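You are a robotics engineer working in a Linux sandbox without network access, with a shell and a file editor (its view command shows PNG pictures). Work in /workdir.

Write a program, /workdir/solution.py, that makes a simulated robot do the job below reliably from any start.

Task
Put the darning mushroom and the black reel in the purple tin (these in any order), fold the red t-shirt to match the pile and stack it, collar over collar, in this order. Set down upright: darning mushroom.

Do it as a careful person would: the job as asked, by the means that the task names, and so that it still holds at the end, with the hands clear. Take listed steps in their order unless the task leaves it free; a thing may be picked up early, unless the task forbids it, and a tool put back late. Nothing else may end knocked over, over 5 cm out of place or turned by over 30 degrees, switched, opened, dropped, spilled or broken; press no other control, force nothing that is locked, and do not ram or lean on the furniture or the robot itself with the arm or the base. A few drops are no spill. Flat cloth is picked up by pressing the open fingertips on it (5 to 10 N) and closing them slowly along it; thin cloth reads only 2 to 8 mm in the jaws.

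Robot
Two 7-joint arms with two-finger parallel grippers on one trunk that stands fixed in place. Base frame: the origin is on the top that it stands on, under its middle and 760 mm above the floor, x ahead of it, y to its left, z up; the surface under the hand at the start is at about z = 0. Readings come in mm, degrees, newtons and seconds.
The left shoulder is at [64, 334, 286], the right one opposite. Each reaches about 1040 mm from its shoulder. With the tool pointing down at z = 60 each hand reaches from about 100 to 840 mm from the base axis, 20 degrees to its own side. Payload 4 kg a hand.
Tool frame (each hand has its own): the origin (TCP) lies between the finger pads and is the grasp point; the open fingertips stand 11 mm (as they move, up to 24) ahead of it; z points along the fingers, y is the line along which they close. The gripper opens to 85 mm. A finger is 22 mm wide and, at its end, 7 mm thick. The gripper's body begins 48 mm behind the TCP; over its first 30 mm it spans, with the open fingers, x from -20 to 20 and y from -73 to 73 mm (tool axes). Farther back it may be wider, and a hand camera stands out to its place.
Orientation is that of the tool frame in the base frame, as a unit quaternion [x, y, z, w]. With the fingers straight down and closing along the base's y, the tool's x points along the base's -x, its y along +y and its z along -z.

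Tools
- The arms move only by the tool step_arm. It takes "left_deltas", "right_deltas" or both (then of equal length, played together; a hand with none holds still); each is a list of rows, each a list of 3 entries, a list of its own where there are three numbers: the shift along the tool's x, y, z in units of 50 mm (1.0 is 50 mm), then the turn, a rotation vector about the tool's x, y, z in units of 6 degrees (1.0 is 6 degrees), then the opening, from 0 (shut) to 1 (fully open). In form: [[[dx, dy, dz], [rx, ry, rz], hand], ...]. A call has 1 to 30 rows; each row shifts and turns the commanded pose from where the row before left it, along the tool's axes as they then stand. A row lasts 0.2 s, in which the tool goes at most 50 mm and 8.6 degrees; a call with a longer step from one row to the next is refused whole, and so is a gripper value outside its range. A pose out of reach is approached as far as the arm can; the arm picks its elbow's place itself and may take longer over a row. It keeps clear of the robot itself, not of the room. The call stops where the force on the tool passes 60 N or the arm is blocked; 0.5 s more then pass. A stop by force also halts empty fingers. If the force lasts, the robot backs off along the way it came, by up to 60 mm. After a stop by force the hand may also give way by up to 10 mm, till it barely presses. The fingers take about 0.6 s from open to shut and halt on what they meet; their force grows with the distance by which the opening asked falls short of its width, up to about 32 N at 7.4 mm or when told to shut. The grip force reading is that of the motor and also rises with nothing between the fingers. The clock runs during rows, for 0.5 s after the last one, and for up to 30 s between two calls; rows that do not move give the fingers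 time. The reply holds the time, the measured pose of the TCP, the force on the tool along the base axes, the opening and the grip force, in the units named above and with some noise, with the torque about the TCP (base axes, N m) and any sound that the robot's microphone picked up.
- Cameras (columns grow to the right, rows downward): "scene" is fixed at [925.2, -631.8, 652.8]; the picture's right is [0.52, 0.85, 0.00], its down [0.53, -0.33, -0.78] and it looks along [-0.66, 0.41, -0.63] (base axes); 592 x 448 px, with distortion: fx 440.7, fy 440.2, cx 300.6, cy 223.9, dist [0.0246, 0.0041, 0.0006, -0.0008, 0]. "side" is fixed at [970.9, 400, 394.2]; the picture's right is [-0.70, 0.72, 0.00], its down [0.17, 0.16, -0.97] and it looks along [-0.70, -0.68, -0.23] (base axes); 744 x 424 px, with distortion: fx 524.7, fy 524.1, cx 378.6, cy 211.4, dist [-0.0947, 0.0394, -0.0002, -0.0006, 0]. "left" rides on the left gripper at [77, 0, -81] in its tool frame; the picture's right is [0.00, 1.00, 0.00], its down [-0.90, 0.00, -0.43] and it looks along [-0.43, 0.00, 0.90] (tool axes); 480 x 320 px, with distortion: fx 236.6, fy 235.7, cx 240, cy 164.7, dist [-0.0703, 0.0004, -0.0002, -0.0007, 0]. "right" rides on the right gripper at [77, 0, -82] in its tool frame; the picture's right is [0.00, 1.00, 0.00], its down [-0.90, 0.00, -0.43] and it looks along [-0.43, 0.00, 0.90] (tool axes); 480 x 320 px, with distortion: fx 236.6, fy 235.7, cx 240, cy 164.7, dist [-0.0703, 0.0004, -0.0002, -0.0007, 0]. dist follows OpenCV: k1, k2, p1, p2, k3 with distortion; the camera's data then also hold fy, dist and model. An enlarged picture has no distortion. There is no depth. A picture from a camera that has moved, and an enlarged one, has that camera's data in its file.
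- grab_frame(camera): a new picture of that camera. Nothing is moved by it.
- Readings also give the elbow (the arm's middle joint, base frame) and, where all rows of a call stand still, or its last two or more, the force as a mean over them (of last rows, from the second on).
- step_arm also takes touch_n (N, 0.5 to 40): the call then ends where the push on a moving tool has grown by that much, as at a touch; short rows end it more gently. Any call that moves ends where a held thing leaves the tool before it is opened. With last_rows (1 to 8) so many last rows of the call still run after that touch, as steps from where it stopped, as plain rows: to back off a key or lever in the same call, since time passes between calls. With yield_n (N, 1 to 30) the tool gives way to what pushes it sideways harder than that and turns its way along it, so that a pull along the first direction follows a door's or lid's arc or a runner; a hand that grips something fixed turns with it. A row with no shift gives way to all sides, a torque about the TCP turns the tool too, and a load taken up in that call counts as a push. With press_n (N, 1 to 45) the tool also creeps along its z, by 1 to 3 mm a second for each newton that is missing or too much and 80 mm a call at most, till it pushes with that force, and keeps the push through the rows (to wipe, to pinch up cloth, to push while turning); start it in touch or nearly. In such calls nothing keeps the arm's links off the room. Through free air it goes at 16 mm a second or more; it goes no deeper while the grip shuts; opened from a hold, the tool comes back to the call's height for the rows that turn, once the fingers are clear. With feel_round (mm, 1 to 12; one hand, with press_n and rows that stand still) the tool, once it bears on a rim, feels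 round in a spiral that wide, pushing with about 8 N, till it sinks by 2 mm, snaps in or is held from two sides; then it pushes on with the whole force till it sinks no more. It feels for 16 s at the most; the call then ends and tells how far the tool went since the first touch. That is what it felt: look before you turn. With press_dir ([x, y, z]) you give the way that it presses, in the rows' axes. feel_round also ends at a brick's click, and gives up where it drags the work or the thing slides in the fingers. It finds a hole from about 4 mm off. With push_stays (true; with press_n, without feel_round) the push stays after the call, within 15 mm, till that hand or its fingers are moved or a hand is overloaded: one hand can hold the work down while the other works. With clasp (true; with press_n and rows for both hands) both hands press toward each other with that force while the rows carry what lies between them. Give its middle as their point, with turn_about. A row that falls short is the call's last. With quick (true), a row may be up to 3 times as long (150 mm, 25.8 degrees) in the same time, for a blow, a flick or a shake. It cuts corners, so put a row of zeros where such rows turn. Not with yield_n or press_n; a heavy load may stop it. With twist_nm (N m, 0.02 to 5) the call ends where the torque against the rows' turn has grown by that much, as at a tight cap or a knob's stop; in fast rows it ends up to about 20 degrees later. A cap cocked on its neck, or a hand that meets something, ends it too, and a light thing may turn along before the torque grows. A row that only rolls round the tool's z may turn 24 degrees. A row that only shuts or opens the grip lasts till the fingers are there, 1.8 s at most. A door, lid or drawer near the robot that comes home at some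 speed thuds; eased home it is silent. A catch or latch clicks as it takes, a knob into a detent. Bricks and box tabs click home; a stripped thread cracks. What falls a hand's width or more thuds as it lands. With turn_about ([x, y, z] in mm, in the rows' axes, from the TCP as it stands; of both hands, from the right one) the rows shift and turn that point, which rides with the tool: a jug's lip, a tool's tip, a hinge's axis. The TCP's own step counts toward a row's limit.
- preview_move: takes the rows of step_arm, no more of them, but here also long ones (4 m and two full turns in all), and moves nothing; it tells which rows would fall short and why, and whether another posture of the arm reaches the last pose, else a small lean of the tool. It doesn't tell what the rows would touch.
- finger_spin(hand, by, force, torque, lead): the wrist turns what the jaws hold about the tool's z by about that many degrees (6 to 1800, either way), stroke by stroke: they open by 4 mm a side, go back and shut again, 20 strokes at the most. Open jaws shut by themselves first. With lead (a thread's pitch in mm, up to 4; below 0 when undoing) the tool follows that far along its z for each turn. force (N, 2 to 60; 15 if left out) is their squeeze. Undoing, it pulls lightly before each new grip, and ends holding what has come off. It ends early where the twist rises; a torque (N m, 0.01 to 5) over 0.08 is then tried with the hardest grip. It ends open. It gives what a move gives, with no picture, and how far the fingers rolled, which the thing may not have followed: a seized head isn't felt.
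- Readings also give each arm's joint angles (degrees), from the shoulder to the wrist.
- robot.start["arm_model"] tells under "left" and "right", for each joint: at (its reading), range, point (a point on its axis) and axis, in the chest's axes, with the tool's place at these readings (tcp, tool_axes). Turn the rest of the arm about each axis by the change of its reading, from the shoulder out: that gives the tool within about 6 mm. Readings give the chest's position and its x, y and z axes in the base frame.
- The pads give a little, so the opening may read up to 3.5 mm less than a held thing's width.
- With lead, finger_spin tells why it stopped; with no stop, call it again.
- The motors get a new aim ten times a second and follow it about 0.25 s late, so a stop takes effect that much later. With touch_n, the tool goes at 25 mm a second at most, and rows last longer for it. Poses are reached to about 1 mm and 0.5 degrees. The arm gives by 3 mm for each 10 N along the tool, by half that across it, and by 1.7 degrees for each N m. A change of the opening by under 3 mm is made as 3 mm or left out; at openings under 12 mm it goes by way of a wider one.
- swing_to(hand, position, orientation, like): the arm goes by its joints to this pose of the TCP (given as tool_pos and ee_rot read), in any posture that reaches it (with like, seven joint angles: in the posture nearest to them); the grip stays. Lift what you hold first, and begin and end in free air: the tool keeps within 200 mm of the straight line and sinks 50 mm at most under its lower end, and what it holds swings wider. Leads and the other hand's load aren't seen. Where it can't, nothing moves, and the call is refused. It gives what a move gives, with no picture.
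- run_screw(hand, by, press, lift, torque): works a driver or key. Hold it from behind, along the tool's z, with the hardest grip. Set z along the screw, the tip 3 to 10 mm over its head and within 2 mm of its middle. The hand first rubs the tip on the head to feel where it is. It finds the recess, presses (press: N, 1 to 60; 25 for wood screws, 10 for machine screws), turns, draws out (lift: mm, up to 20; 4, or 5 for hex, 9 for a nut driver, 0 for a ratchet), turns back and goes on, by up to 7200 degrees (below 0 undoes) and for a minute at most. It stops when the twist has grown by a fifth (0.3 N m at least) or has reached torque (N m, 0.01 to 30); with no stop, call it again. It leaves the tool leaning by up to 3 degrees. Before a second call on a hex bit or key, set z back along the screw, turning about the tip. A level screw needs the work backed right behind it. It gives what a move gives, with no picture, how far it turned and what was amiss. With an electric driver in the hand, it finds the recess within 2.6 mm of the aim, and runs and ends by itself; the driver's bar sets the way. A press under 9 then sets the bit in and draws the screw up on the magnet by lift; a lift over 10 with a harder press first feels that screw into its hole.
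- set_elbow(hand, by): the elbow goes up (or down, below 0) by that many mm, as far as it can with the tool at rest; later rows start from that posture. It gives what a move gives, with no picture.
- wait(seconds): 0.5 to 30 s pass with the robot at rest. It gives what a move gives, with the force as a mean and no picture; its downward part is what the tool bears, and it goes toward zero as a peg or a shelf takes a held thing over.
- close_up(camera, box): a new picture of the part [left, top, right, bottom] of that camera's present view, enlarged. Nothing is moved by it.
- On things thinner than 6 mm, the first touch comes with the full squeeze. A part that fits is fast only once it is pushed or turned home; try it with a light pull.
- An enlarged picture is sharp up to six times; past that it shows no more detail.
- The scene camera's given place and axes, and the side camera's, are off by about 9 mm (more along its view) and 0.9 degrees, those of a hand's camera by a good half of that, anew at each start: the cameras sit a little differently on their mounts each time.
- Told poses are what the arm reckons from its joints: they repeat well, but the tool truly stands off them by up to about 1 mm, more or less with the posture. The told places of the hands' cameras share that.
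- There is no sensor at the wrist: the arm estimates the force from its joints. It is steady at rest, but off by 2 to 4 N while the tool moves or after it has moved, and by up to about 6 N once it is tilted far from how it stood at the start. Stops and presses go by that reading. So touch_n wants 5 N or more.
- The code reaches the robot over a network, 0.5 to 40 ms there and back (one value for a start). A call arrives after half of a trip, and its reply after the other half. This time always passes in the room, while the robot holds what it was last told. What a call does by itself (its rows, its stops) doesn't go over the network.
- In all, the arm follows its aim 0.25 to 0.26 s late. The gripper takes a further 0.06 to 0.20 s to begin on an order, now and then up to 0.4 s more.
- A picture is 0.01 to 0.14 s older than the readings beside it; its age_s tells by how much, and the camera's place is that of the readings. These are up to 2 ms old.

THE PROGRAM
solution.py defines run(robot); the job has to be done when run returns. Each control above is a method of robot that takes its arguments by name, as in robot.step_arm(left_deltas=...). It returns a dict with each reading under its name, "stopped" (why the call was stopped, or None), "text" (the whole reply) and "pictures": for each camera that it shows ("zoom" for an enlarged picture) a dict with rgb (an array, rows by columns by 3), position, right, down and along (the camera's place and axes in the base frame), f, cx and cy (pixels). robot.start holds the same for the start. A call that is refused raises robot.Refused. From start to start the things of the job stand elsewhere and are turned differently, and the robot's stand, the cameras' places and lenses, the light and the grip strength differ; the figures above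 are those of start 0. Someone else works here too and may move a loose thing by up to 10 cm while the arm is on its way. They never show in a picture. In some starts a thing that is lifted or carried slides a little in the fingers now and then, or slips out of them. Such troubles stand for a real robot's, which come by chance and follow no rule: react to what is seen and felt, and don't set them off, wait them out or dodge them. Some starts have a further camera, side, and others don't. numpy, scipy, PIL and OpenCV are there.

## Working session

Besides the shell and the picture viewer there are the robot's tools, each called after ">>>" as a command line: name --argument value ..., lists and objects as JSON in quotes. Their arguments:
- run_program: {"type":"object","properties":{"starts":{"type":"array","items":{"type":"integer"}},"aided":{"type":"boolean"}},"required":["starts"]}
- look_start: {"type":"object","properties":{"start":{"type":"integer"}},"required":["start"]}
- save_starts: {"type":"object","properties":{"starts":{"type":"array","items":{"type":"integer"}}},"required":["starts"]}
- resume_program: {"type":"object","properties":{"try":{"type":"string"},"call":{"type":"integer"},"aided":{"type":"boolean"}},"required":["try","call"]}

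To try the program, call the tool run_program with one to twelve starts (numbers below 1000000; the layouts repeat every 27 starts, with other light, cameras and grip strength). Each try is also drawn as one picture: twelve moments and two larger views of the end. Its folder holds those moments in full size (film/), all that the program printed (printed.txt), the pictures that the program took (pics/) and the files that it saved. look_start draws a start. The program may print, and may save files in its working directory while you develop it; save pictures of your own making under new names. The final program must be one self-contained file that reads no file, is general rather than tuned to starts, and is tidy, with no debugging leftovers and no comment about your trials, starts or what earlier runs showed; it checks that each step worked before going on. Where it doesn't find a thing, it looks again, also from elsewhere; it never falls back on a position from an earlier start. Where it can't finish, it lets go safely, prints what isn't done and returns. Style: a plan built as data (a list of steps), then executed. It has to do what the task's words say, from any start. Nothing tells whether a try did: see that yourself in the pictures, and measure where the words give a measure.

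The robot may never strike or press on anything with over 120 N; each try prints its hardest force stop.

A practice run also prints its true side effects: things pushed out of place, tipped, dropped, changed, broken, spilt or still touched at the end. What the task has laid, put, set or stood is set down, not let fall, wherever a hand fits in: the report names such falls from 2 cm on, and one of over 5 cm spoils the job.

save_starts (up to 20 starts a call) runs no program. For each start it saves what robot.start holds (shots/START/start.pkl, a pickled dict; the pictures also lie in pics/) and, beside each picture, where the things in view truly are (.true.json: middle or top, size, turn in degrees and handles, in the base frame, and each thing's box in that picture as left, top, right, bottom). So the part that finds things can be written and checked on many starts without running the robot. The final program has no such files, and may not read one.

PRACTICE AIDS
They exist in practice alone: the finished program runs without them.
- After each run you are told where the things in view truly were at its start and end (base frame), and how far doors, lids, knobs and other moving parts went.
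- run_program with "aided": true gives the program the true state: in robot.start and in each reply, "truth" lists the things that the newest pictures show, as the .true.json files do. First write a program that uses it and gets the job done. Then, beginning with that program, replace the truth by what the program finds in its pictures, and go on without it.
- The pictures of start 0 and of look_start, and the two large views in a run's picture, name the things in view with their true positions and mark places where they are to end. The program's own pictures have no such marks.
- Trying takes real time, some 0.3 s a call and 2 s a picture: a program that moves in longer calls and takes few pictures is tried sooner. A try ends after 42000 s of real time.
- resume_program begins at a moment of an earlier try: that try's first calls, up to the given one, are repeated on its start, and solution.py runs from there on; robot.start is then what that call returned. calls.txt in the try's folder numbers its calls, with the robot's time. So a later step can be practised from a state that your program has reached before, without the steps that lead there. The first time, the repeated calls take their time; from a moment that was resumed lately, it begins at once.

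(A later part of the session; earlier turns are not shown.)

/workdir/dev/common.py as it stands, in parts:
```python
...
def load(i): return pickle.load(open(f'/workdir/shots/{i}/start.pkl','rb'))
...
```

```bash
cd /workdir; ls -R runs/004_start1 | head -80; cut -c1-330 runs/004_start1/printed.txt; cat runs/004_start1/calls.txt | cut -c1-200
```

```text
runs/004_start1:
calls.txt
film
film.png
p000_right.pkl
p001_scene.pkl
p002_side.pkl
p003_scene.pkl
p004_side.pkl
p005_right.pkl
p006_left.pkl
pics
printed.txt
solution.py

runs/004_start1/film:
00_0s.png
01_0s.png
02_8s.png
03_8s.png
04_8s.png
05_10s.png
06_10s.png
07_12s.png
08_12s.png
09_12s.png
10_15s.png
11_15s.png

runs/004_start1/pics:
000_left.json
000_left.png
000_right.json
000_right.png
000_scene.json
000_scene.png
000_side.json
000_side.png
002_right.json
002_right.png
007_scene.json
007_scene.png
008_side.json
008_side.png
010_scene.json
010_scene.png
011_side.json
011_side.png
012_right.json
012_right.png
014_left.json
014_left.png
['stopped', 'text', 'time', 'left_tool_pos', 'left_ee_rot', 'left_ft_force', 'left_wrist_torque', 'left_finger_gap', 'left_finger_force', 'left_joint angles', 'left_elbow', 'right_tool_pos', 'right_ee_rot', 'right_ft_force', 'right_wrist_torque', 'right_finger_gap', 'right_finger_force', 'right_joint angles', 'right_elbow', 'che
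 [4.2s] t 2.1 stop None | l [400.1, 450.1, 349.9] F[2.5, 0.0, -1.5] gap 85.2 ff 0.1 | r [399.9, -120.4, 300.1] F[-0.3, -0.6, 2.2] gap 85.2 ff 0.1
     ["left joints allow a turn about the tool's z of: [330.0, -80.0]", "right joints allow a turn about the tool's z of: [360.0, -20.0]"]
['stopped', 'text', 'time', 'left_tool_pos', 'left_ee_rot', 'left_ft_force', 'left_wrist_torque', 'left_finger_gap', 'left_finger_force', 'left_joint angles', 'left_elbow', 'right_tool_pos', 'right_ee_rot', 'right_ft_force', 'right_wrist_torque', 'right_finger_gap', 'right_finger_force', 'right_joint angles', 'right_elbow', "lef
pic 0 right [1.2s] [{'name': 'red t-shirt', 'centre': [333.0, -121.0, 32.0], 'corners': [[232.0, -70.0, 4.0], [381.0, -238.0, 8.0], [431.0, -165.0, 2.0], [262.0, -21.0, 4.0]], 'top_z': 111.0, 'own_corners': [[254.0, -125.0, 1.0], [326.0, -116.0, 1.0], [382.0, -219.0, 1.0], [278.0, -44.0, 1.0]], 'lies_open': 0.2, 'neck': [417.0, 
 [10.0s] t 4.2 stop None | l [400.1, 450.2, 349.9] F[2.5, -0.1, -1.2] gap 85.2 ff 0.0 | r [333.7, -121.7, 69.5] F[-0.1, 0.6, 0.1] gap 85.2 ff 0.2
     ["right joints allow a turn about the tool's z of: [360.0, -100.0]"]
fingers [69.4s] t 8.1 stop None | l [400.1, 450.1, 349.9] F[2.5, -0.1, -1.2] gap 85.2 ff 0.1 | r [333.6, -122.7, 70.1] F[-1.8, 0.7, 0.4] gap 7.9 ff 29.6
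     ["right joints allow a turn about the tool's z of: [360.0, -100.0]"]
 [47.8s] t 9.8 stop None | l [400.1, 450.1, 349.9] F[2.4, -0.1, -1.2] gap 85.2 ff 0.1 | r [333.0, -120.8, 300.1] F[-1.0, -1.6, -1.3] gap 7.9 ff 29.7
     ["right joints allow a turn about the tool's z of: [320.0, -30.0]"]
pic 1 scene [1.4s] [{'name': 'red t-shirt', 'centre': [327.0, -116.0, 213.0], 'corners': [[228.0, -156.0, 139.0], [414.0, -160.0, 230.0], [432.0, -90.0, 176.0], [271.0, -72.0, 143.0]], 'top_z': 326.0, 'own_corners': [[274.0, -151.0, 154.0], [316.0, -121.0, 191.0], [392.0, -150.0, 136.0], [238.0, -117.0, 53.0]], 'lies_open': 0.14
pic 2 side [1.7s] [{'name': 'red t-shirt', 'centre': [327.0, -117.0, 213.0], 'corners': [[227.0, -158.0, 140.0], [413.0, -161.0, 230.0], [432.0, -90.0, 175.0], [270.0, -74.0, 143.0]], 'top_z': 326.0, 'own_corners': [[274.0, -151.0, 154.0], [316.0, -121.0, 191.0], [392.0, -150.0, 136.0], [236.0, -119.0, 53.0]], 'lies_open': 0.14,
 [54.8s] t 11.9 stop None | l [400.1, 450.2, 349.9] F[2.4, -0.1, -1.2] gap 85.2 ff 0.1 | r [332.2, -120.5, 538.5] F[-0.9, -0.3, -0.8] gap 7.9 ff 29.8
     ['right hand out of reach, approached as far as the arm can: row 7 (row 7: joint 6 at its end (1 is at the shoulder); short by 41.0 mm and 0.0 degrees)', "right joints allow a turn about the tool's z of: [320.0, -30.0]"]
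pic 3 scene [1.4s] [{'name': 'red t-shirt', 'centre': [326.0, -118.0, 452.0], 'corners': [[227.0, -159.0, 378.0], [417.0, -158.0, 466.0], [431.0, -93.0, 413.0], [271.0, -76.0, 380.0]], 'top_z': 565.0, 'own_corners': [[270.0, -150.0, 393.0], [315.0, -121.0, 429.0], [391.0, -155.0, 376.0], [242.0, -126.0, 290.0]], 'lies_open': 0.1
pic 4 side [1.9s] [{'name': 'red t-shirt', 'centre': [326.0, -117.0, 452.0], 'corners': [[226.0, -158.0, 378.0], [417.0, -158.0, 466.0], [431.0, -93.0, 413.0], [271.0, -76.0, 380.0]], 'top_z': 565.0, 'own_corners': [[270.0, -150.0, 393.0], [315.0, -121.0, 429.0], [391.0, -155.0, 376.0], [242.0, -126.0, 290.0]], 'lies_open': 0.13
pic 5 right [1.5s] [{'name': 'red t-shirt', 'centre': [326.0, -117.0, 452.0], 'corners': [[226.0, -158.0, 378.0], [417.0, -158.0, 465.0], [431.0, -93.0, 413.0], [271.0, -75.0, 380.0]], 'top_z': 565.0, 'own_corners': [[270.0, -150.0, 392.0], [315.0, -121.0, 429.0], [391.0, -154.0, 376.0], [242.0, -125.0, 290.0]], 'lies_open': 0.1
 [88.5s] t 15.1 stop None | l [379.9, 329.5, 420.4] F[1.6, -0.3, -1.0] gap 85.2 ff 0.0 | r [332.0, -120.6, 538.6] F[-1.3, 0.0, -0.7] gap 7.9 ff 29.1
     ["left joints allow a turn about the tool's z of: [220.0, -130.0]"]
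pic 6 left [1.3s] [{'name': 'red t-shirt', 'centre': [326.0, -117.0, 452.0], 'corners': [[226.0, -158.0, 378.0], [417.0, -157.0, 465.0], [431.0, -92.0, 414.0], [271.0, -75.0, 380.0]], 'top_z': 565.0, 'own_corners': [[273.0, -152.0, 392.0], [315.0, -121.0, 429.0], [391.0, -153.0, 376.0], [239.0, -124.0, 291.0]], 'lies_open': 0.14
1 2.1 s step_arm
2 2.1 s grab_frame
3 4.2 s step_arm
4 8.1 s step_arm
5 9.8 s step_arm
6 9.8 s grab_frame
7 9.8 s grab_frame
8 11.9 s step_arm
9 11.9 s grab_frame
10 11.9 s grab_frame
11 11.9 s grab_frame
12 15.1 s step_arm
13 15.1 s grab_frame
```

View /workdir/runs/004_start1/film.png

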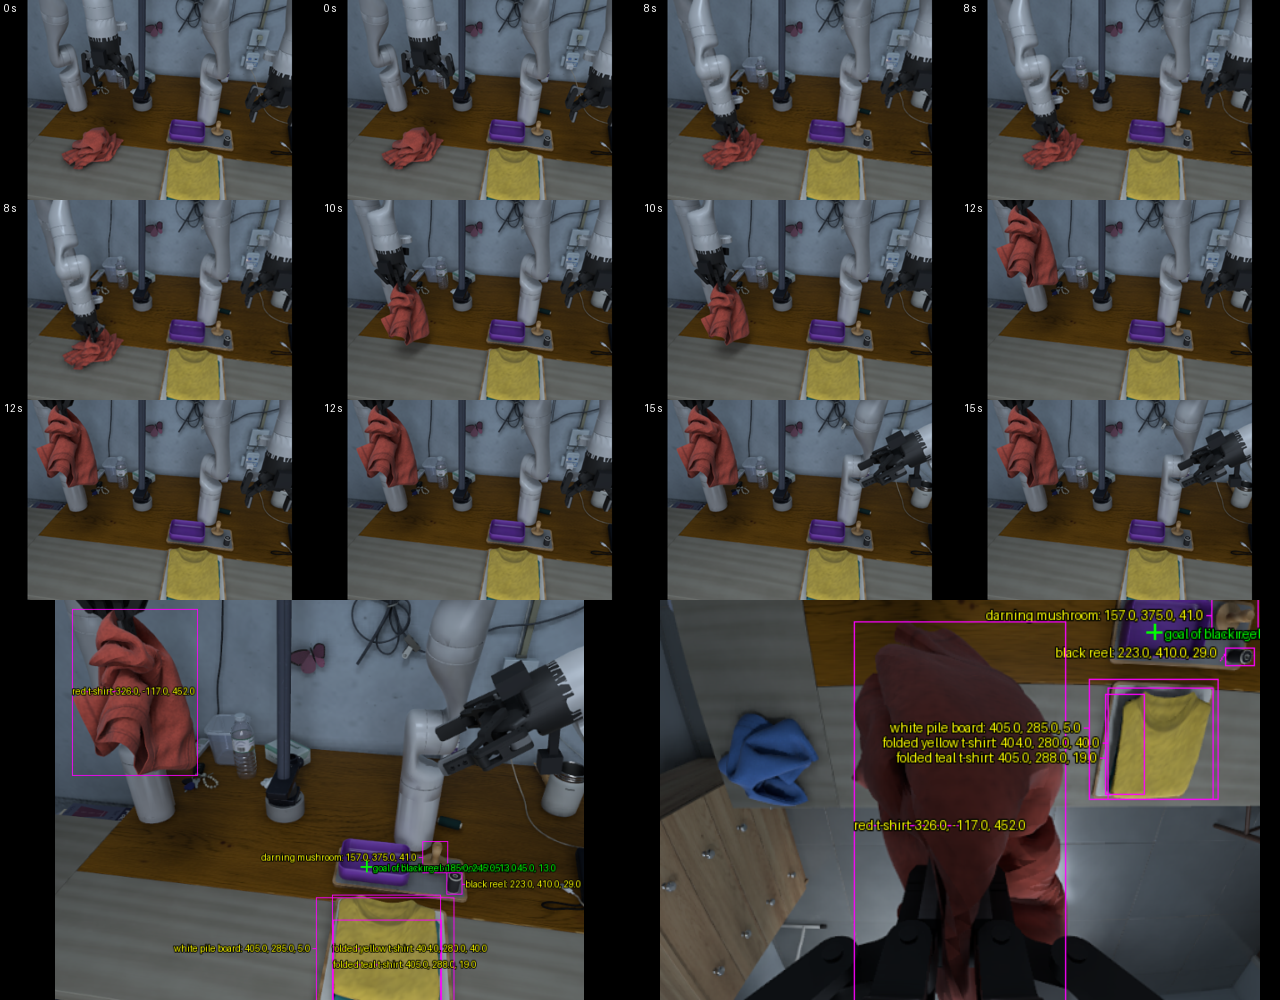

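```bash
cd /workdir; which gcc g++ cc clang tcc rustc go as ld make; python3 -m pip list 2>/dev/null; python3 - <<'E'
import pkgutil
print(sorted(m.name for m in pkgutil.iter_modules() if 'site-packages' in str(m.module_finder)))
E
lscpu | grep -E "Model name|Flags|MHz" | cut -c1-900; df -h /workdir | tail -1
python3 - <<'E'
import pickle,numpy as np,cv2
from PIL import Image
L=[pickle.load(open(f'/workdir/runs/004_start1/{n}.pkl','rb'))['rgb'] for n in('p000_right','p006_left','p002_side')]
Image.fromarray(np.hstack([cv2.resize(i,None,fx=480/i.shape[0],fy=480/i.shape[0]) for i in L[:2]])).save('/workdir/view/a.png')
E
```

```text
['OpenGL', 'PIL', 'absl', 'etils', 'fsspec', 'glfw', 'importlib_resources', 'mujoco', 'numpy', 'scipy', 'typing_extensions', 'zipp']
/dev/vda        252G  1.5G   80G   2% /which: no gcc in (/usr/local/sbin:/usr/local/bin:/usr/sbin:/usr/bin:/sbin:/bin)
which: no g++ in (/usr/local/sbin:/usr/local/bin:/usr/sbin:/usr/bin:/sbin:/bin)
which: no cc in (/usr/local/sbin:/usr/local/bin:/usr/sbin:/usr/bin:/sbin:/bin)
which: no clang in (/usr/local/sbin:/usr/local/bin:/usr/sbin:/usr/bin:/sbin:/bin)
which: no tcc in (/usr/local/sbin:/usr/local/bin:/usr/sbin:/usr/bin:/sbin:/bin)
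which: no rustc in (/usr/local/sbin:/usr/local/bin:/usr/sbin:/usr/bin:/sbin:/bin)
which: no go in (/usr/local/sbin:/usr/local/bin:/usr/sbin:/usr/bin:/sbin:/bin)
which: no as in (/usr/local/sbin:/usr/local/bin:/usr/sbin:/usr/bin:/sbin:/bin)
which: no ld in (/usr/local/sbin:/usr/local/bin:/usr/sbin:/usr/bin:/sbin:/bin)
which: no make in (/usr/local/sbin:/usr/local/bin:/usr/sbin:/usr/bin:/sbin:/bin)
bash: lscpu: command not found
```

View /workdir/view/a.png

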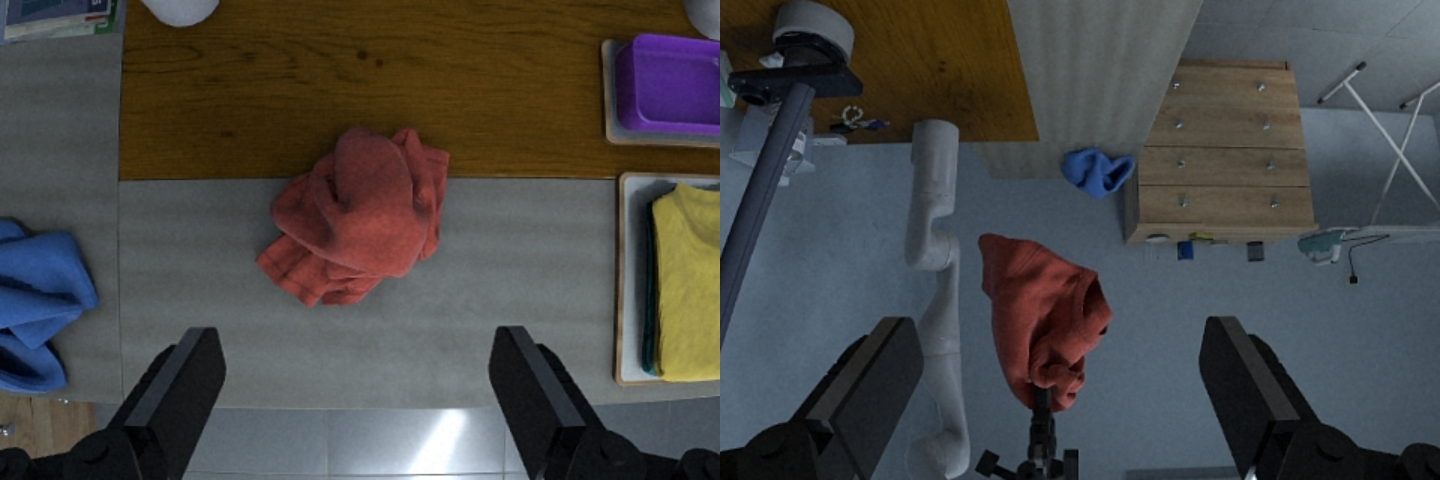

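>>> run_program --starts '[1,2,6,16]' --aided true

```text
start 1: the program ran to its end; ended at 28 s after 20 calls; force stops 0; side effects: child tee is still touched; picture: runs/005_start1/film.png
truly, at the start (base frame, mm): darning mushroom middle [157.0, 375.0, 41.0], turned 90.0 degrees; purple tin top [185.0, 245.0, 13.0], turned 90.0 degrees; black reel middle [223.0, 410.0, 29.0], turned 90.0 degrees; red t-shirt middle [333.0, -121.0, 32.0], its own corners (two of the hem, then the upper outer ends) [[254.0, -125.0, 1.0], [326.0, -116.0, 1.0], [382.0, -219.0, 1.0], [278.0, -44.0, 1.0]], the middle of its top edge [417.0, -143.0, 5.0], 20% lying open; folded yellow t-shirt middle [404.0, 280.0, 40.0], turned 91.0 degrees; folded teal t-shirt middle [405.0, 288.0, 19.0], turned 89.0 degrees; white pile board middle [405.0, 285.0, 5.0], turned 90.0 degrees; wrist strap middle [224.0, 630.0, 2.0]; small work board middle [185.0, 300.0, 5.0], turned 90.0 degrees; charging cable plug middle [175.0, 648.0, 3.0], turned 126.0 degrees; purple tin middle [185.0, 245.0, 27.0], turned 90.0 degrees
truly, at the end (base frame, mm): darning mushroom middle [157.0, 375.0, 41.0], turned 90.0 degrees; purple tin top [185.0, 245.0, 13.0], turned 90.0 degrees; black reel middle [223.0, 410.0, 29.0], turned 90.0 degrees; red t-shirt middle [457.0, -94.0, 396.0], its own corners (two of the hem, then the upper outer ends) [[425.0, 95.0, 474.0], [448.0, -49.0, 317.0], [450.0, -287.0, 485.0], [462.0, 34.0, 205.0]], the middle of its top edge [464.0, -213.0, 277.0], 17% lying open
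'own_corners': [[416.0, -101.0, 284.0], [469.0, -13.0, 438.0], [442.0, -66.0, 706.0], [479.0, -8.0, 292.0]], 'lies_open': 0.1, 'neck': [463.0, -107.0, 502.0]}]
 [22.3s] t 23.4 stop None | l [419.6, -102.6, 307.1] F[0.6, 2.7, 0.8] gap 85.2 ff 0.1 | r [422.5, -78.7, 713.8] F[-1.7, -0.1, -0.8] gap 4.8 ff 5.4
     ["left joints allow a turn about the tool's z of: [300.0, -160.0]"]
pic 7 left [0.9s] [{'name': 'red t-shirt', 'centre': [455.0, -55.0, 493.0], 'corners': [[393.0, -27.0, 368.0], [415.0, -118.0, 312.0], [517.0, -91.0, 446.0], [470.0, 12.0, 298.0]], 'top_z': 735.0, 'own_corners': [[423.0, -108.0, 283.0], [466.0, -11.0, 438.0], [442.0, -66.0, 706.0], [474.0, -9.0, 292.0]], 'lies_open': 0.09, 'neck': [469.0, -106.0, 502.0]}]
fingers [24.3s] t 25.2 stop None | l [419.4, -102.5, 307.1] F[0.6, 2.7, 0.8] gap 3.1 ff 30.8 | r [422.4, -78.7, 713.9] F[-1.7, -0.1, -0.8] gap 4.8 ff 5.0
     ["left joints allow a turn about the tool's z of: [300.0, -160.0]"]
dist 407.5066625222218
 [58.6s] t 28.4 stop None | l [428.5, 93.9, 499.9] F[2.0, 1.3, -2.5] gap 3.1 ff 31.1 | r [430.9, -293.0, 500.0] F[-0.2, -0.7, -0.4] gap 4.8 ff 4.9
     ["left joints allow a turn about the tool's z of: [340.0, -60.0]", "right joints allow a turn about the tool's z of: [230.0, -230.0]"]
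truth 8 scene [[425.0, 95.0, 474.0], [446.0, -49.0, 317.0], [450.0, -287.0, 485.0], [465.0, 35.0, 205.0]] [460.0, -213.0, 277.0] 0.17
pic 9 side [1.5s] [{'name': 'red t-shirt', 'centre': [457.0, -94.0, 396.0], 'corners': [[417.0, 102.0, 492.0], [428.0, -295.0, 484.0], [468.0, -289.0, 508.0], [461.0, 91.0, 490.0]], 'top_z': 531.0, 'own_corners': [[425.0, 95.0, 474.0], [447.0, -49.0, 317.0], [450.0, -287.0, 485.0], [464.0, 34.0, 205.0]], 'lies_open': 0.17, 'neck': [462.0, -213.0, 277.0]}]
pic 10 left [1.2s] [{'name': 'red t-shirt', 'centre': [457.0, -94.0, 396.0], 'corners': [[417.0, 102.0, 492.0], [428.0, -295.0, 484.0], [468.0, -289.0, 508.0], [461.0, 91.0, 490.0]], 'top_z': 531.0, 'own_corners': [[425.0, 95.0, 474.0], [448.0, -49.0, 317.0], [450.0, -287.0, 485.0], [462.0, 34.0, 205.0]], 'lies_open': 0.17, 'neck': [463.0, -213.0, 277.0]}]
pic 11 right [1.0s] [{'name': 'red t-shirt', 'centre': [457.0, -94.0, 396.0], 'corners': [[417.0, 102.0, 492.0], [428.0, -295.0, 484.0], [468.0, -289.0, 508.0], [461.0, 91.0, 490.0]], 'top_z': 531.0, 'own_corners': [[425.0, 95.0, 474.0], [448.0, -49.0, 317.0], [450.0, -287.0, 485.0], [462.0, 34.0, 205.0]], 'lies_open': 0.17, 'neck': [464.0, -213.0, 277.0]}]
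wall 23:47:52

start 2: the program ran to its end; ended at 25 s after 20 calls; force stops 0; side effects: child tee is still touched; picture: runs/005_start2/film.png
truly, at the start (base frame, mm): darning mushroom middle [157.0, 375.0, 41.0], turned 90.0 degrees; purple tin top [185.0, 245.0, 13.0], turned 90.0 degrees; black reel middle [223.0, 410.0, 29.0], turned 90.0 degrees; red t-shirt middle [327.0, -139.0, 32.0], its own corners (two of the hem, then the upper outer ends) [[406.0, -134.0, 1.0], [334.0, -143.0, 1.0], [278.0, -41.0, 1.0], [382.0, -216.0, 1.0]], the middle of its top edge [243.0, -117.0, 5.0], 20% lying open; folded yellow t-shirt middle [405.0, 260.0, 40.0], turned 91.0 degrees; folded teal t-shirt middle [406.0, 269.0, 19.0], turned 89.0 degrees; white pile board middle [406.0, 265.0, 5.0], turned 90.0 degrees; purple tin middle [185.0, 245.0, 27.0], turned 90.0 degrees; wrist strap middle [224.0, 630.0, 2.0]; small work board middle [185.0, 300.0, 5.0], turned 90.0 degrees; charging cable plug middle [175.0, 648.0, 3.0], turned 126.0 degrees
truly, at the end (base frame, mm): darning mushroom middle [157.0, 375.0, 41.0], turned 90.0 degrees; purple tin top [185.0, 245.0, 13.0], turned 90.0 degrees; black reel middle [223.0, 410.0, 29.0], turned 90.0 degrees; red t-shirt middle [440.0, -96.0, 463.0], its own corners (two of the hem, then the upper outer ends) [[467.0, -105.0, 303.0], [447.0, 73.0, 469.0], [439.0, 68.0, 480.0], [456.0, -298.0, 442.0]], the middle of its top edge [425.0, -116.0, 387.0], 23% lying open
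corners': [[469.0, -73.0, 470.0], [485.0, -23.0, 304.0], [462.0, -45.0, 310.0], [458.0, -89.0, 672.0]], 'lies_open': 0.11, 'neck': [391.0, -49.0, 507.0]}]
 [30.1s] t 19.2 stop None | l [485.4, -29.7, 327.5] F[0.8, -2.3, -1.4] gap 85.1 ff 0.1 | r [419.8, -73.4, 711.4] F[-1.6, 1.4, -3.5] gap 3.6 ff 38.8
     ["left joints allow a turn about the tool's z of: [290.0, -300.0]"]
pic 7 left [1.1s] [{'name': 'red t-shirt', 'centre': [458.0, -59.0, 516.0], 'corners': [[389.0, -82.0, 591.0], [504.0, -135.0, 444.0], [551.0, -63.0, 371.0], [400.0, 12.0, 398.0]], 'top_z': 731.0, 'own_corners': [[473.0, -83.0, 471.0], [514.0, -40.0, 308.0], [493.0, -63.0, 314.0], [455.0, -92.0, 673.0]], 'lies_open': 0.11, 'neck': [397.0, -43.0, 506.0]}]
fingers [48.1s] t 21.7 stop None | l [484.9, -29.8, 327.2] F[1.1, -2.6, -1.3] gap 3.9 ff 38.9 | r [419.8, -73.3, 711.4] F[-1.5, 1.4, -3.5] gap 3.6 ff 38.6
     ["left joints allow a turn about the tool's z of: [290.0, -300.0]"]
dist 392.09679927283264
 [63.6s] t 24.5 stop None | l [429.7, 85.4, 500.8] F[2.5, -1.4, -3.5] gap 3.9 ff 38.7 | r [430.7, -286.3, 500.5] F[-1.3, 1.9, -2.6] gap 3.6 ff 38.8
     ["left joints allow a turn about the tool's z of: [230.0, -240.0]", "right joints allow a turn about the tool's z of: [230.0, -230.0]"]
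truth 8 scene [[467.0, -105.0, 304.0], [447.0, 73.0, 469.0], [439.0, 68.0, 480.0], [456.0, -298.0, 443.0]] [426.0, -116.0, 387.0] 0.23
pic 9 side [1.8s] [{'name': 'red t-shirt', 'centre': [440.0, -96.0, 463.0], 'corners': [[378.0, 50.0, 490.0], [415.0, -288.0, 451.0], [487.0, -300.0, 502.0], [457.0, 87.0, 489.0]], 'top_z': 533.0, 'own_corners': [[466.0, -105.0, 304.0], [447.0, 73.0, 469.0], [439.0, 68.0, 480.0], [456.0, -298.0, 443.0]], 'lies_open': 0.23, 'neck': [426.0, -116.0, 387.0]}]
pic 10 left [1.3s] [{'name': 'red t-shirt', 'centre': [440.0, -96.0, 463.0], 'corners': [[378.0, 50.0, 490.0], [415.0, -288.0, 451.0], [487.0, -300.0, 502.0], [457.0, 87.0, 489.0]], 'top_z': 533.0, 'own_corners': [[466.0, -105.0, 303.0], [447.0, 73.0, 469.0], [439.0, 68.0, 480.0], [456.0, -298.0, 443.0]], 'lies_open': 0.23, 'neck': [425.0, -116.0, 387.0]}]
pic 11 right [1.3s] [{'name': 'red t-shirt', 'centre': [440.0, -96.0, 463.0], 'corners': [[378.0, 50.0, 490.0], [415.0, -288.0, 451.0], [487.0, -300.0, 502.0], [457.0, 87.0, 489.0]], 'top_z': 533.0, 'own_corners': [[467.0, -105.0, 303.0], [447.0, 73.0, 469.0], [439.0, 68.0, 480.0], [456.0, -298.0, 442.0]], 'lies_open': 0.23, 'neck': [425.0, -116.0, 387.0]}]
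wall 23:48:18

start 6: the program ran to its end; ended at 31 s after 20 calls; force stops 0; side effects: child tee is still touched; picture: runs/005_start6/film.png
truly, at the start (base frame, mm): darning mushroom middle [157.0, 375.0, 41.0], turned 90.0 degrees; purple tin top [185.0, 245.0, 13.0], turned 90.0 degrees; black reel middle [223.0, 410.0, 29.0], turned 90.0 degrees; red t-shirt middle [330.0, -143.0, 35.0], its own corners (two of the hem, then the upper outer ends) [[323.0, -187.0, 1.0], [303.0, -137.0, 2.0], [320.0, -27.0, 1.0], [388.0, -183.0, 1.0]], the middle of its top edge [331.0, -114.0, 56.0], 18% lying open; folded yellow t-shirt middle [404.0, 280.0, 40.0], turned 91.0 degrees; folded teal t-shirt middle [405.0, 288.0, 19.0], turned 89.0 degrees; white pile board middle [405.0, 285.0, 5.0], turned 90.0 degrees; wrist strap middle [224.0, 630.0, 2.0]; small work board middle [185.0, 300.0, 5.0], turned 90.0 degrees; charging cable plug middle [175.0, 648.0, 3.0], turned 126.0 degrees; purple tin middle [185.0, 245.0, 27.0], turned 90.0 degrees
truly, at the end (base frame, mm): darning mushroom middle [157.0, 375.0, 41.0], turned 90.0 degrees; purple tin top [185.0, 245.0, 13.0], turned 90.0 degrees; black reel middle [223.0, 410.0, 29.0], turned 90.0 degrees; red t-shirt middle [441.0, -96.0, 412.0], its own corners (two of the hem, then the upper outer ends) [[448.0, 109.0, 475.0], [394.0, -64.0, 280.0], [449.0, -311.0, 482.0], [460.0, 34.0, 259.0]], the middle of its top edge [442.0, -210.0, 322.0], 19% lying open
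s': [[415.0, -71.0, 230.0], [488.0, -16.0, 392.0], [438.0, -66.0, 703.0], [457.0, -91.0, 279.0]], 'lies_open': 0.1, 'neck': [406.0, -136.0, 519.0]}]
 [271.6s] t 22.2 stop None | l [418.1, -76.3, 253.1] F[-0.3, -0.8, -0.9] gap 85.2 ff 0.0 | r [418.8, -80.3, 712.3] F[-1.1, -1.3, -2.8] gap 4.3 ff 20.4
     ["left joints allow a turn about the tool's z of: [250.0, -280.0]"]
pic 7 left [1.8s] [{'name': 'red t-shirt', 'centre': [444.0, -71.0, 457.0], 'corners': [[377.0, -106.0, 285.0], [404.0, -162.0, 470.0], [525.0, -33.0, 341.0], [463.0, -9.0, 386.0]], 'top_z': 724.0, 'own_corners': [[412.0, -97.0, 229.0], [473.0, -13.0, 390.0], [438.0, -66.0, 703.0], [458.0, -98.0, 280.0]], 'lies_open': 0.1, 'neck': [406.0, -138.0, 520.0]}]
fingers [231.6s] t 27.8 stop None | l [417.6, -75.9, 253.3] F[0.8, -1.2, -1.2] gap 4.0 ff 5.4 | r [418.8, -80.3, 712.3] F[-1.1, -1.2, -2.8] gap 4.3 ff 20.7
     ["left joints allow a turn about the tool's z of: [250.0, -280.0]"]
dist 459.0226573928568
 [66.5s] t 30.5 stop None | l [430.3, 119.4, 500.0] F[0.5, 0.1, -2.4] gap 4.0 ff 5.5 | r [431.0, -319.0, 499.1] F[-1.4, 0.8, -1.6] gap 4.3 ff 20.5
     ["left joints allow a turn about the tool's z of: [220.0, -220.0]", "right joints allow a turn about the tool's z of: [230.0, -230.0]"]
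truth 8 scene [[448.0, 109.0, 475.0], [390.0, -63.0, 281.0], [449.0, -311.0, 482.0], [465.0, 33.0, 259.0]] [439.0, -210.0, 322.0] 0.2
pic 9 side [1.6s] [{'name': 'red t-shirt', 'centre': [441.0, -96.0, 412.0], 'corners': [[427.0, 121.0, 505.0], [421.0, -318.0, 474.0], [467.0, -317.0, 477.0], [455.0, 111.0, 506.0]], 'top_z': 522.0, 'own_corners': [[448.0, 109.0, 475.0], [390.0, -63.0, 281.0], [449.0, -311.0, 482.0], [464.0, 34.0, 259.0]], 'lies_open': 0.2, 'neck': [440.0, -210.0, 322.0]}]
pic 10 left [1.3s] [{'name': 'red t-shirt', 'centre': [441.0, -96.0, 412.0], 'corners': [[427.0, 121.0, 505.0], [421.0, -318.0, 474.0], [467.0, -317.0, 477.0], [455.0, 111.0, 506.0]], 'top_z': 522.0, 'own_corners': [[448.0, 109.0, 475.0], [391.0, -63.0, 281.0], [449.0, -311.0, 482.0], [462.0, 34.0, 259.0]], 'lies_open': 0.2, 'neck': [441.0, -210.0, 322.0]}]
pic 11 right [1.1s] [{'name': 'red t-shirt', 'centre': [441.0, -96.0, 412.0], 'corners': [[427.0, 121.0, 505.0], [421.0, -318.0, 474.0], [467.0, -317.0, 477.0], [455.0, 111.0, 506.0]], 'top_z': 522.0, 'own_corners': [[448.0, 109.0, 475.0], [394.0, -64.0, 280.0], [449.0, -311.0, 482.0], [460.0, 34.0, 259.0]], 'lies_open': 0.19, 'neck': [442.0, -210.0, 322.0]}]
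wall 23:55:57

start 16: the program ran to its end; ended at 23 s after 20 calls; force stops 0; side effects: child tee is still touched; picture: runs/005_start16/film.png
truly, at the start (base frame, mm): darning mushroom middle [157.0, 375.0, 41.0], turned 90.0 degrees; purple tin top [185.0, 245.0, 13.0], turned 90.0 degrees; black reel middle [223.0, 410.0, 29.0], turned 90.0 degrees; red t-shirt middle [330.0, -117.0, 35.0], its own corners (two of the hem, then the upper outer ends) [[337.0, -73.0, 1.0], [357.0, -123.0, 2.0], [340.0, -232.0, 1.0], [272.0, -77.0, 1.0]], the middle of its top edge [330.0, -146.0, 57.0], 18% lying open; folded yellow t-shirt middle [404.0, 280.0, 40.0], turned 91.0 degrees; wrist strap middle [224.0, 630.0, 2.0]; folded teal t-shirt middle [405.0, 289.0, 19.0], turned 89.0 degrees; white pile board middle [405.0, 285.0, 5.0], turned 90.0 degrees; purple tin middle [185.0, 245.0, 27.0], turned 90.0 degrees; charging cable plug middle [175.0, 648.0, 3.0], turned 126.0 degrees; power bank middle [139.0, 715.0, 12.0], turned 80.0 degrees; small work board middle [185.0, 300.0, 5.0], turned 90.0 degrees
truly, at the end (base frame, mm): darning mushroom middle [157.0, 375.0, 41.0], turned 90.0 degrees; purple tin top [185.0, 245.0, 13.0], turned 90.0 degrees; black reel middle [223.0, 410.0, 29.0], turned 90.0 degrees; red t-shirt middle [465.0, -127.0, 454.0], its own corners (two of the hem, then the upper outer ends) [[467.0, -57.0, 389.0], [494.0, -93.0, 339.0], [518.0, -127.0, 353.0], [421.0, -8.0, 475.0]], the middle of its top edge [510.0, -174.0, 454.0], 14% lying open
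corners': [[477.0, -13.0, 566.0], [534.0, -28.0, 557.0], [538.0, -32.0, 585.0], [441.0, -39.0, 509.0]], 'lies_open': 0.12, 'neck': [503.0, -64.0, 697.0]}]
 [35.4s] t 19.4 stop None | l [443.2, -47.4, 532.2] F[-0.1, 0.1, 0.7] gap 85.1 ff 0.2 | r [421.4, -80.1, 706.4] F[0.6, 1.0, -0.7] gap 8.0 ff 38.8
     ["left joints allow a turn about the tool's z of: [240.0, -240.0]"]
pic 7 left [1.6s] [{'name': 'red t-shirt', 'centre': [463.0, -52.0, 642.0], 'corners': [[393.0, -86.0, 684.0], [440.0, -118.0, 623.0], [554.0, -48.0, 583.0], [464.0, 42.0, 614.0]], 'top_z': 745.0, 'own_corners': [[477.0, -13.0, 565.0], [534.0, -28.0, 557.0], [539.0, -31.0, 585.0], [441.0, -39.0, 509.0]], 'lies_open': 0.12, 'neck': [503.0, -65.0, 697.0]}]
fingers [40.1s] t 20.9 stop None | l [443.0, -47.1, 532.3] F[-0.2, 0.1, 0.8] gap 2.6 ff 42.2 | r [421.4, -80.1, 706.4] F[0.5, 1.0, -0.7] gap 8.0 ff 38.9
     ["left joints allow a turn about the tool's z of: [240.0, -240.0]"]
dist 178.51154024320113
 [74.9s] t 23.3 stop None | l [430.0, -21.3, 499.6] F[1.0, -1.7, 0.8] gap 2.6 ff 41.3 | r [430.8, -179.1, 500.3] F[1.4, 3.9, 1.0] gap 8.0 ff 39.6
     ["left joints allow a turn about the tool's z of: [190.0, -170.0]", "right joints allow a turn about the tool's z of: [230.0, -240.0]"]
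truth 8 scene [[467.0, -57.0, 389.0], [495.0, -93.0, 339.0], [519.0, -128.0, 353.0], [421.0, -8.0, 475.0]] [510.0, -174.0, 454.0] 0.14
pic 9 side [2.4s] [{'name': 'red t-shirt', 'centre': [466.0, -127.0, 454.0], 'corners': [[389.0, -185.0, 482.0], [534.0, -190.0, 490.0], [524.0, -58.0, 413.0], [410.0, -5.0, 486.0]], 'top_z': 524.0, 'own_corners': [[468.0, -57.0, 389.0], [496.0, -93.0, 340.0], [519.0, -128.0, 353.0], [421.0, -8.0, 475.0]], 'lies_open': 0.14, 'neck': [510.0, -174.0, 454.0]}]
pic 10 left [2.5s] [{'name': 'red t-shirt', 'centre': [466.0, -127.0, 454.0], 'corners': [[389.0, -185.0, 482.0], [534.0, -190.0, 490.0], [523.0, -58.0, 413.0], [410.0, -5.0, 486.0]], 'top_z': 524.0, 'own_corners': [[468.0, -57.0, 389.0], [495.0, -93.0, 340.0], [518.0, -128.0, 353.0], [421.0, -8.0, 475.0]], 'lies_open': 0.14, 'neck': [510.0, -174.0, 454.0]}]
pic 11 right [2.3s] [{'name': 'red t-shirt', 'centre': [465.0, -127.0, 454.0], 'corners': [[389.0, -185.0, 482.0], [534.0, -190.0, 490.0], [523.0, -58.0, 413.0], [410.0, -5.0, 486.0]], 'top_z': 524.0, 'own_corners': [[467.0, -57.0, 389.0], [495.0, -93.0, 339.0], [518.0, -127.0, 353.0], [421.0, -8.0, 475.0]], 'lies_open': 0.14, 'neck': [510.0, -174.0, 454.0]}]
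wall 23:49:52
```

```bash
cd /workdir; grep wall runs/*/printed.txt; awk 'NR%8==0' view/load.txt | tail -20
```

```text
runs/005_start1/printed.txt:wall 23:35:53
runs/005_start1/printed.txt:wall 23:47:52
runs/005_start16/printed.txt:wall 23:35:53
runs/005_start16/printed.txt:wall 23:49:52
runs/005_start2/printed.txt:wall 23:35:53
runs/005_start2/printed.txt:wall 23:48:18
runs/005_start6/printed.txt:wall 23:35:53
runs/005_start6/printed.txt:wall 23:55:57
23:36:17 0.00 0.00 0.00
23:38:57 0.00 0.00 0.00
23:41:37 0.00 0.00 0.00
23:44:17 0.01 0.00 0.00
23:46:57 0.00 0.00 0.00
23:49:37 0.00 0.00 0.00
23:52:17 0.01 0.01 0.00
23:54:57 0.03 0.01 0.00
```

```bash
cd /workdir; cat > dev/mont.py <<'E'
import sys,pickle,glob,numpy as np,cv2
from PIL import Image
def mont(files,out,h=330,cols=4,gamma=.75):
    ims=[]
    for f in files:
        im=pickle.load(open(f,'rb'))['rgb'] if f.endswith('pkl') else np.array(Image.open(f).convert('RGB'))
        im=(255*(im/255.)**gamma).astype('u1'); w=int(h*1.5)
        k=min(h/im.shape[0],w/im.shape[1]); im=cv2.resize(im,None,fx=k,fy=k,interpolation=cv2.INTER_AREA)
        o=np.zeros((h,w,3),'u1'); o[:im.shape[0],:im.shape[1]]=im[:h,:w]
        p=f.split('/'); cv2.putText(o,[x for x in p if 'start' in x][0].split('start')[1]+' '+p[-1][:-4],(3,14),0,.5,(255,255,0),1); ims.append(o)
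    while len(ims)%cols: ims.append(ims[0]*0)
    Image.fromarray(np.vstack([np.hstack(ims[i:i+cols]) for i in range(0,len(ims),cols)])).save(out)
if __name__=='__main__':
    mont([f for g in sys.argv[3:] for f in sorted(glob.glob(g))],'/workdir/view/a.png',int(sys.argv[1]),int(sys.argv[2]))
E
python3 dev/mont.py 300 4 'runs/005_*/p001*' 'runs/005_*/p004*' 'runs/005_*/p008*' 'runs/005_*/p009*'; for s in 1 6; do grep -vE "^pic|joints allow" runs/005_start$s/printed.txt | sed -E 's/\| l \[[^|]*//' | cut -c1-170; done
```

```text
wall 23:35:53
 [16.5s] t 6.9 stop None | r [377.5, -208.0, 120.1] F[-0.8, -0.4, 1.8] gap 50.4 ff 0.1
 [37.6s] t 8.2 stop None | r [376.2, -207.9, 24.5] F[-2.2, -1.1, 7.1] gap 50.9 ff 1.4
fingers [386.9s] t 13.7 stop None | r [376.7, -206.3, 27.4] F[-2.4, 2.3, 13.7] gap 6.0 ff 8.3
 [107.0s] t 18.1 stop None | r [422.3, -78.8, 714.3] F[-2.1, -0.2, -0.7] gap 4.8 ff 5.2
truth 2 scene [[405.0, -114.0, 287.0], [464.0, -21.0, 437.0], [442.0, -66.0, 707.0], [470.0, -21.0, 291.0]] [463.0, -113.0, 504.0] 0.1
[59.1, -19.4, 11.6, 82.8, 19.0, 47.9, -14.1] [86.9, -50.8, 52.3, 134.0, 53.5, 35.9, -20.5]
 [50.5s] t 21.9 stop None | r [422.5, -78.5, 713.9] F[-2.0, 0.1, -0.7] gap 4.8 ff 5.0
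truth 5 left [[416.0, -101.0, 284.0], [469.0, -13.0, 438.0], [442.0, -66.0, 706.0], [479.0, -8.0, 292.0]] [463.0, -107.0, 502.0] 0.1
 [22.3s] t 23.4 stop None | r [422.5, -78.7, 713.8] F[-1.7, -0.1, -0.8] gap 4.8 ff 5.4
fingers [24.3s] t 25.2 stop None | r [422.4, -78.7, 713.9] F[-1.7, -0.1, -0.8] gap 4.8 ff 5.0
dist 407.5066625222218
 [58.6s] t 28.4 stop None | r [430.9, -293.0, 500.0] F[-0.2, -0.7, -0.4] gap 4.8 ff 4.9
truth 8 scene [[425.0, 95.0, 474.0], [446.0, -49.0, 317.0], [450.0, -287.0, 485.0], [465.0, 35.0, 205.0]] [460.0, -213.0, 277.0] 0.17
wall 23:47:52
wall 23:35:53
 [15.3s] t 6.3 stop None | r [320.8, -38.5, 120.7] F[-0.3, -0.4, 0.7] gap 51.1 ff 0.0
 [34.8s] t 7.7 stop None | r [321.4, -39.2, 25.6] F[-1.0, -1.6, 11.6] gap 52.8 ff 3.3
fingers [104.6s] t 9.2 stop None | r [323.7, -38.9, 29.2] F[-0.4, -3.6, 20.7] gap 5.2 ff 20.9
 [326.5s] t 13.5 stop None | r [418.8, -80.5, 712.5] F[-1.3, -1.2, -3.0] gap 4.3 ff 20.9
truth 2 scene [[399.0, -84.0, 232.0], [474.0, -20.0, 389.0], [438.0, -66.0, 703.0], [444.0, -101.0, 280.0]] [403.0, -141.0, 522.0] 0.1
[93.4, -24.6, 23.6, 83.9, 46.6, 57.5, -33.2] [70.6, -36.1, 56.2, 134.1, 13.7, 22.2, 22.1]
 [123.5s] t 16.1 stop None | r [418.9, -80.4, 712.4] F[-1.2, -1.1, -3.0] gap 4.3 ff 20.5
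truth 5 left [[415.0, -72.0, 230.0], [487.0, -16.0, 392.0], [438.0, -66.0, 703.0], [457.0, -91.0, 279.0]] [406.0, -136.0, 519.0] 0.1
 [271.6s] t 22.2 stop None | r [418.8, -80.3, 712.3] F[-1.1, -1.3, -2.8] gap 4.3 ff 20.4
fingers [231.6s] t 27.8 stop None | r [418.8, -80.3, 712.3] F[-1.1, -1.2, -2.8] gap 4.3 ff 20.7
dist 459.0226573928568
 [66.5s] t 30.5 stop None | r [431.0, -319.0, 499.1] F[-1.4, 0.8, -1.6] gap 4.3 ff 20.5
truth 8 scene [[448.0, 109.0, 475.0], [390.0, -63.0, 281.0], [449.0, -311.0, 482.0], [465.0, 33.0, 259.0]] [439.0, -210.0, 322.0] 0.2
wall 23:55:57
```

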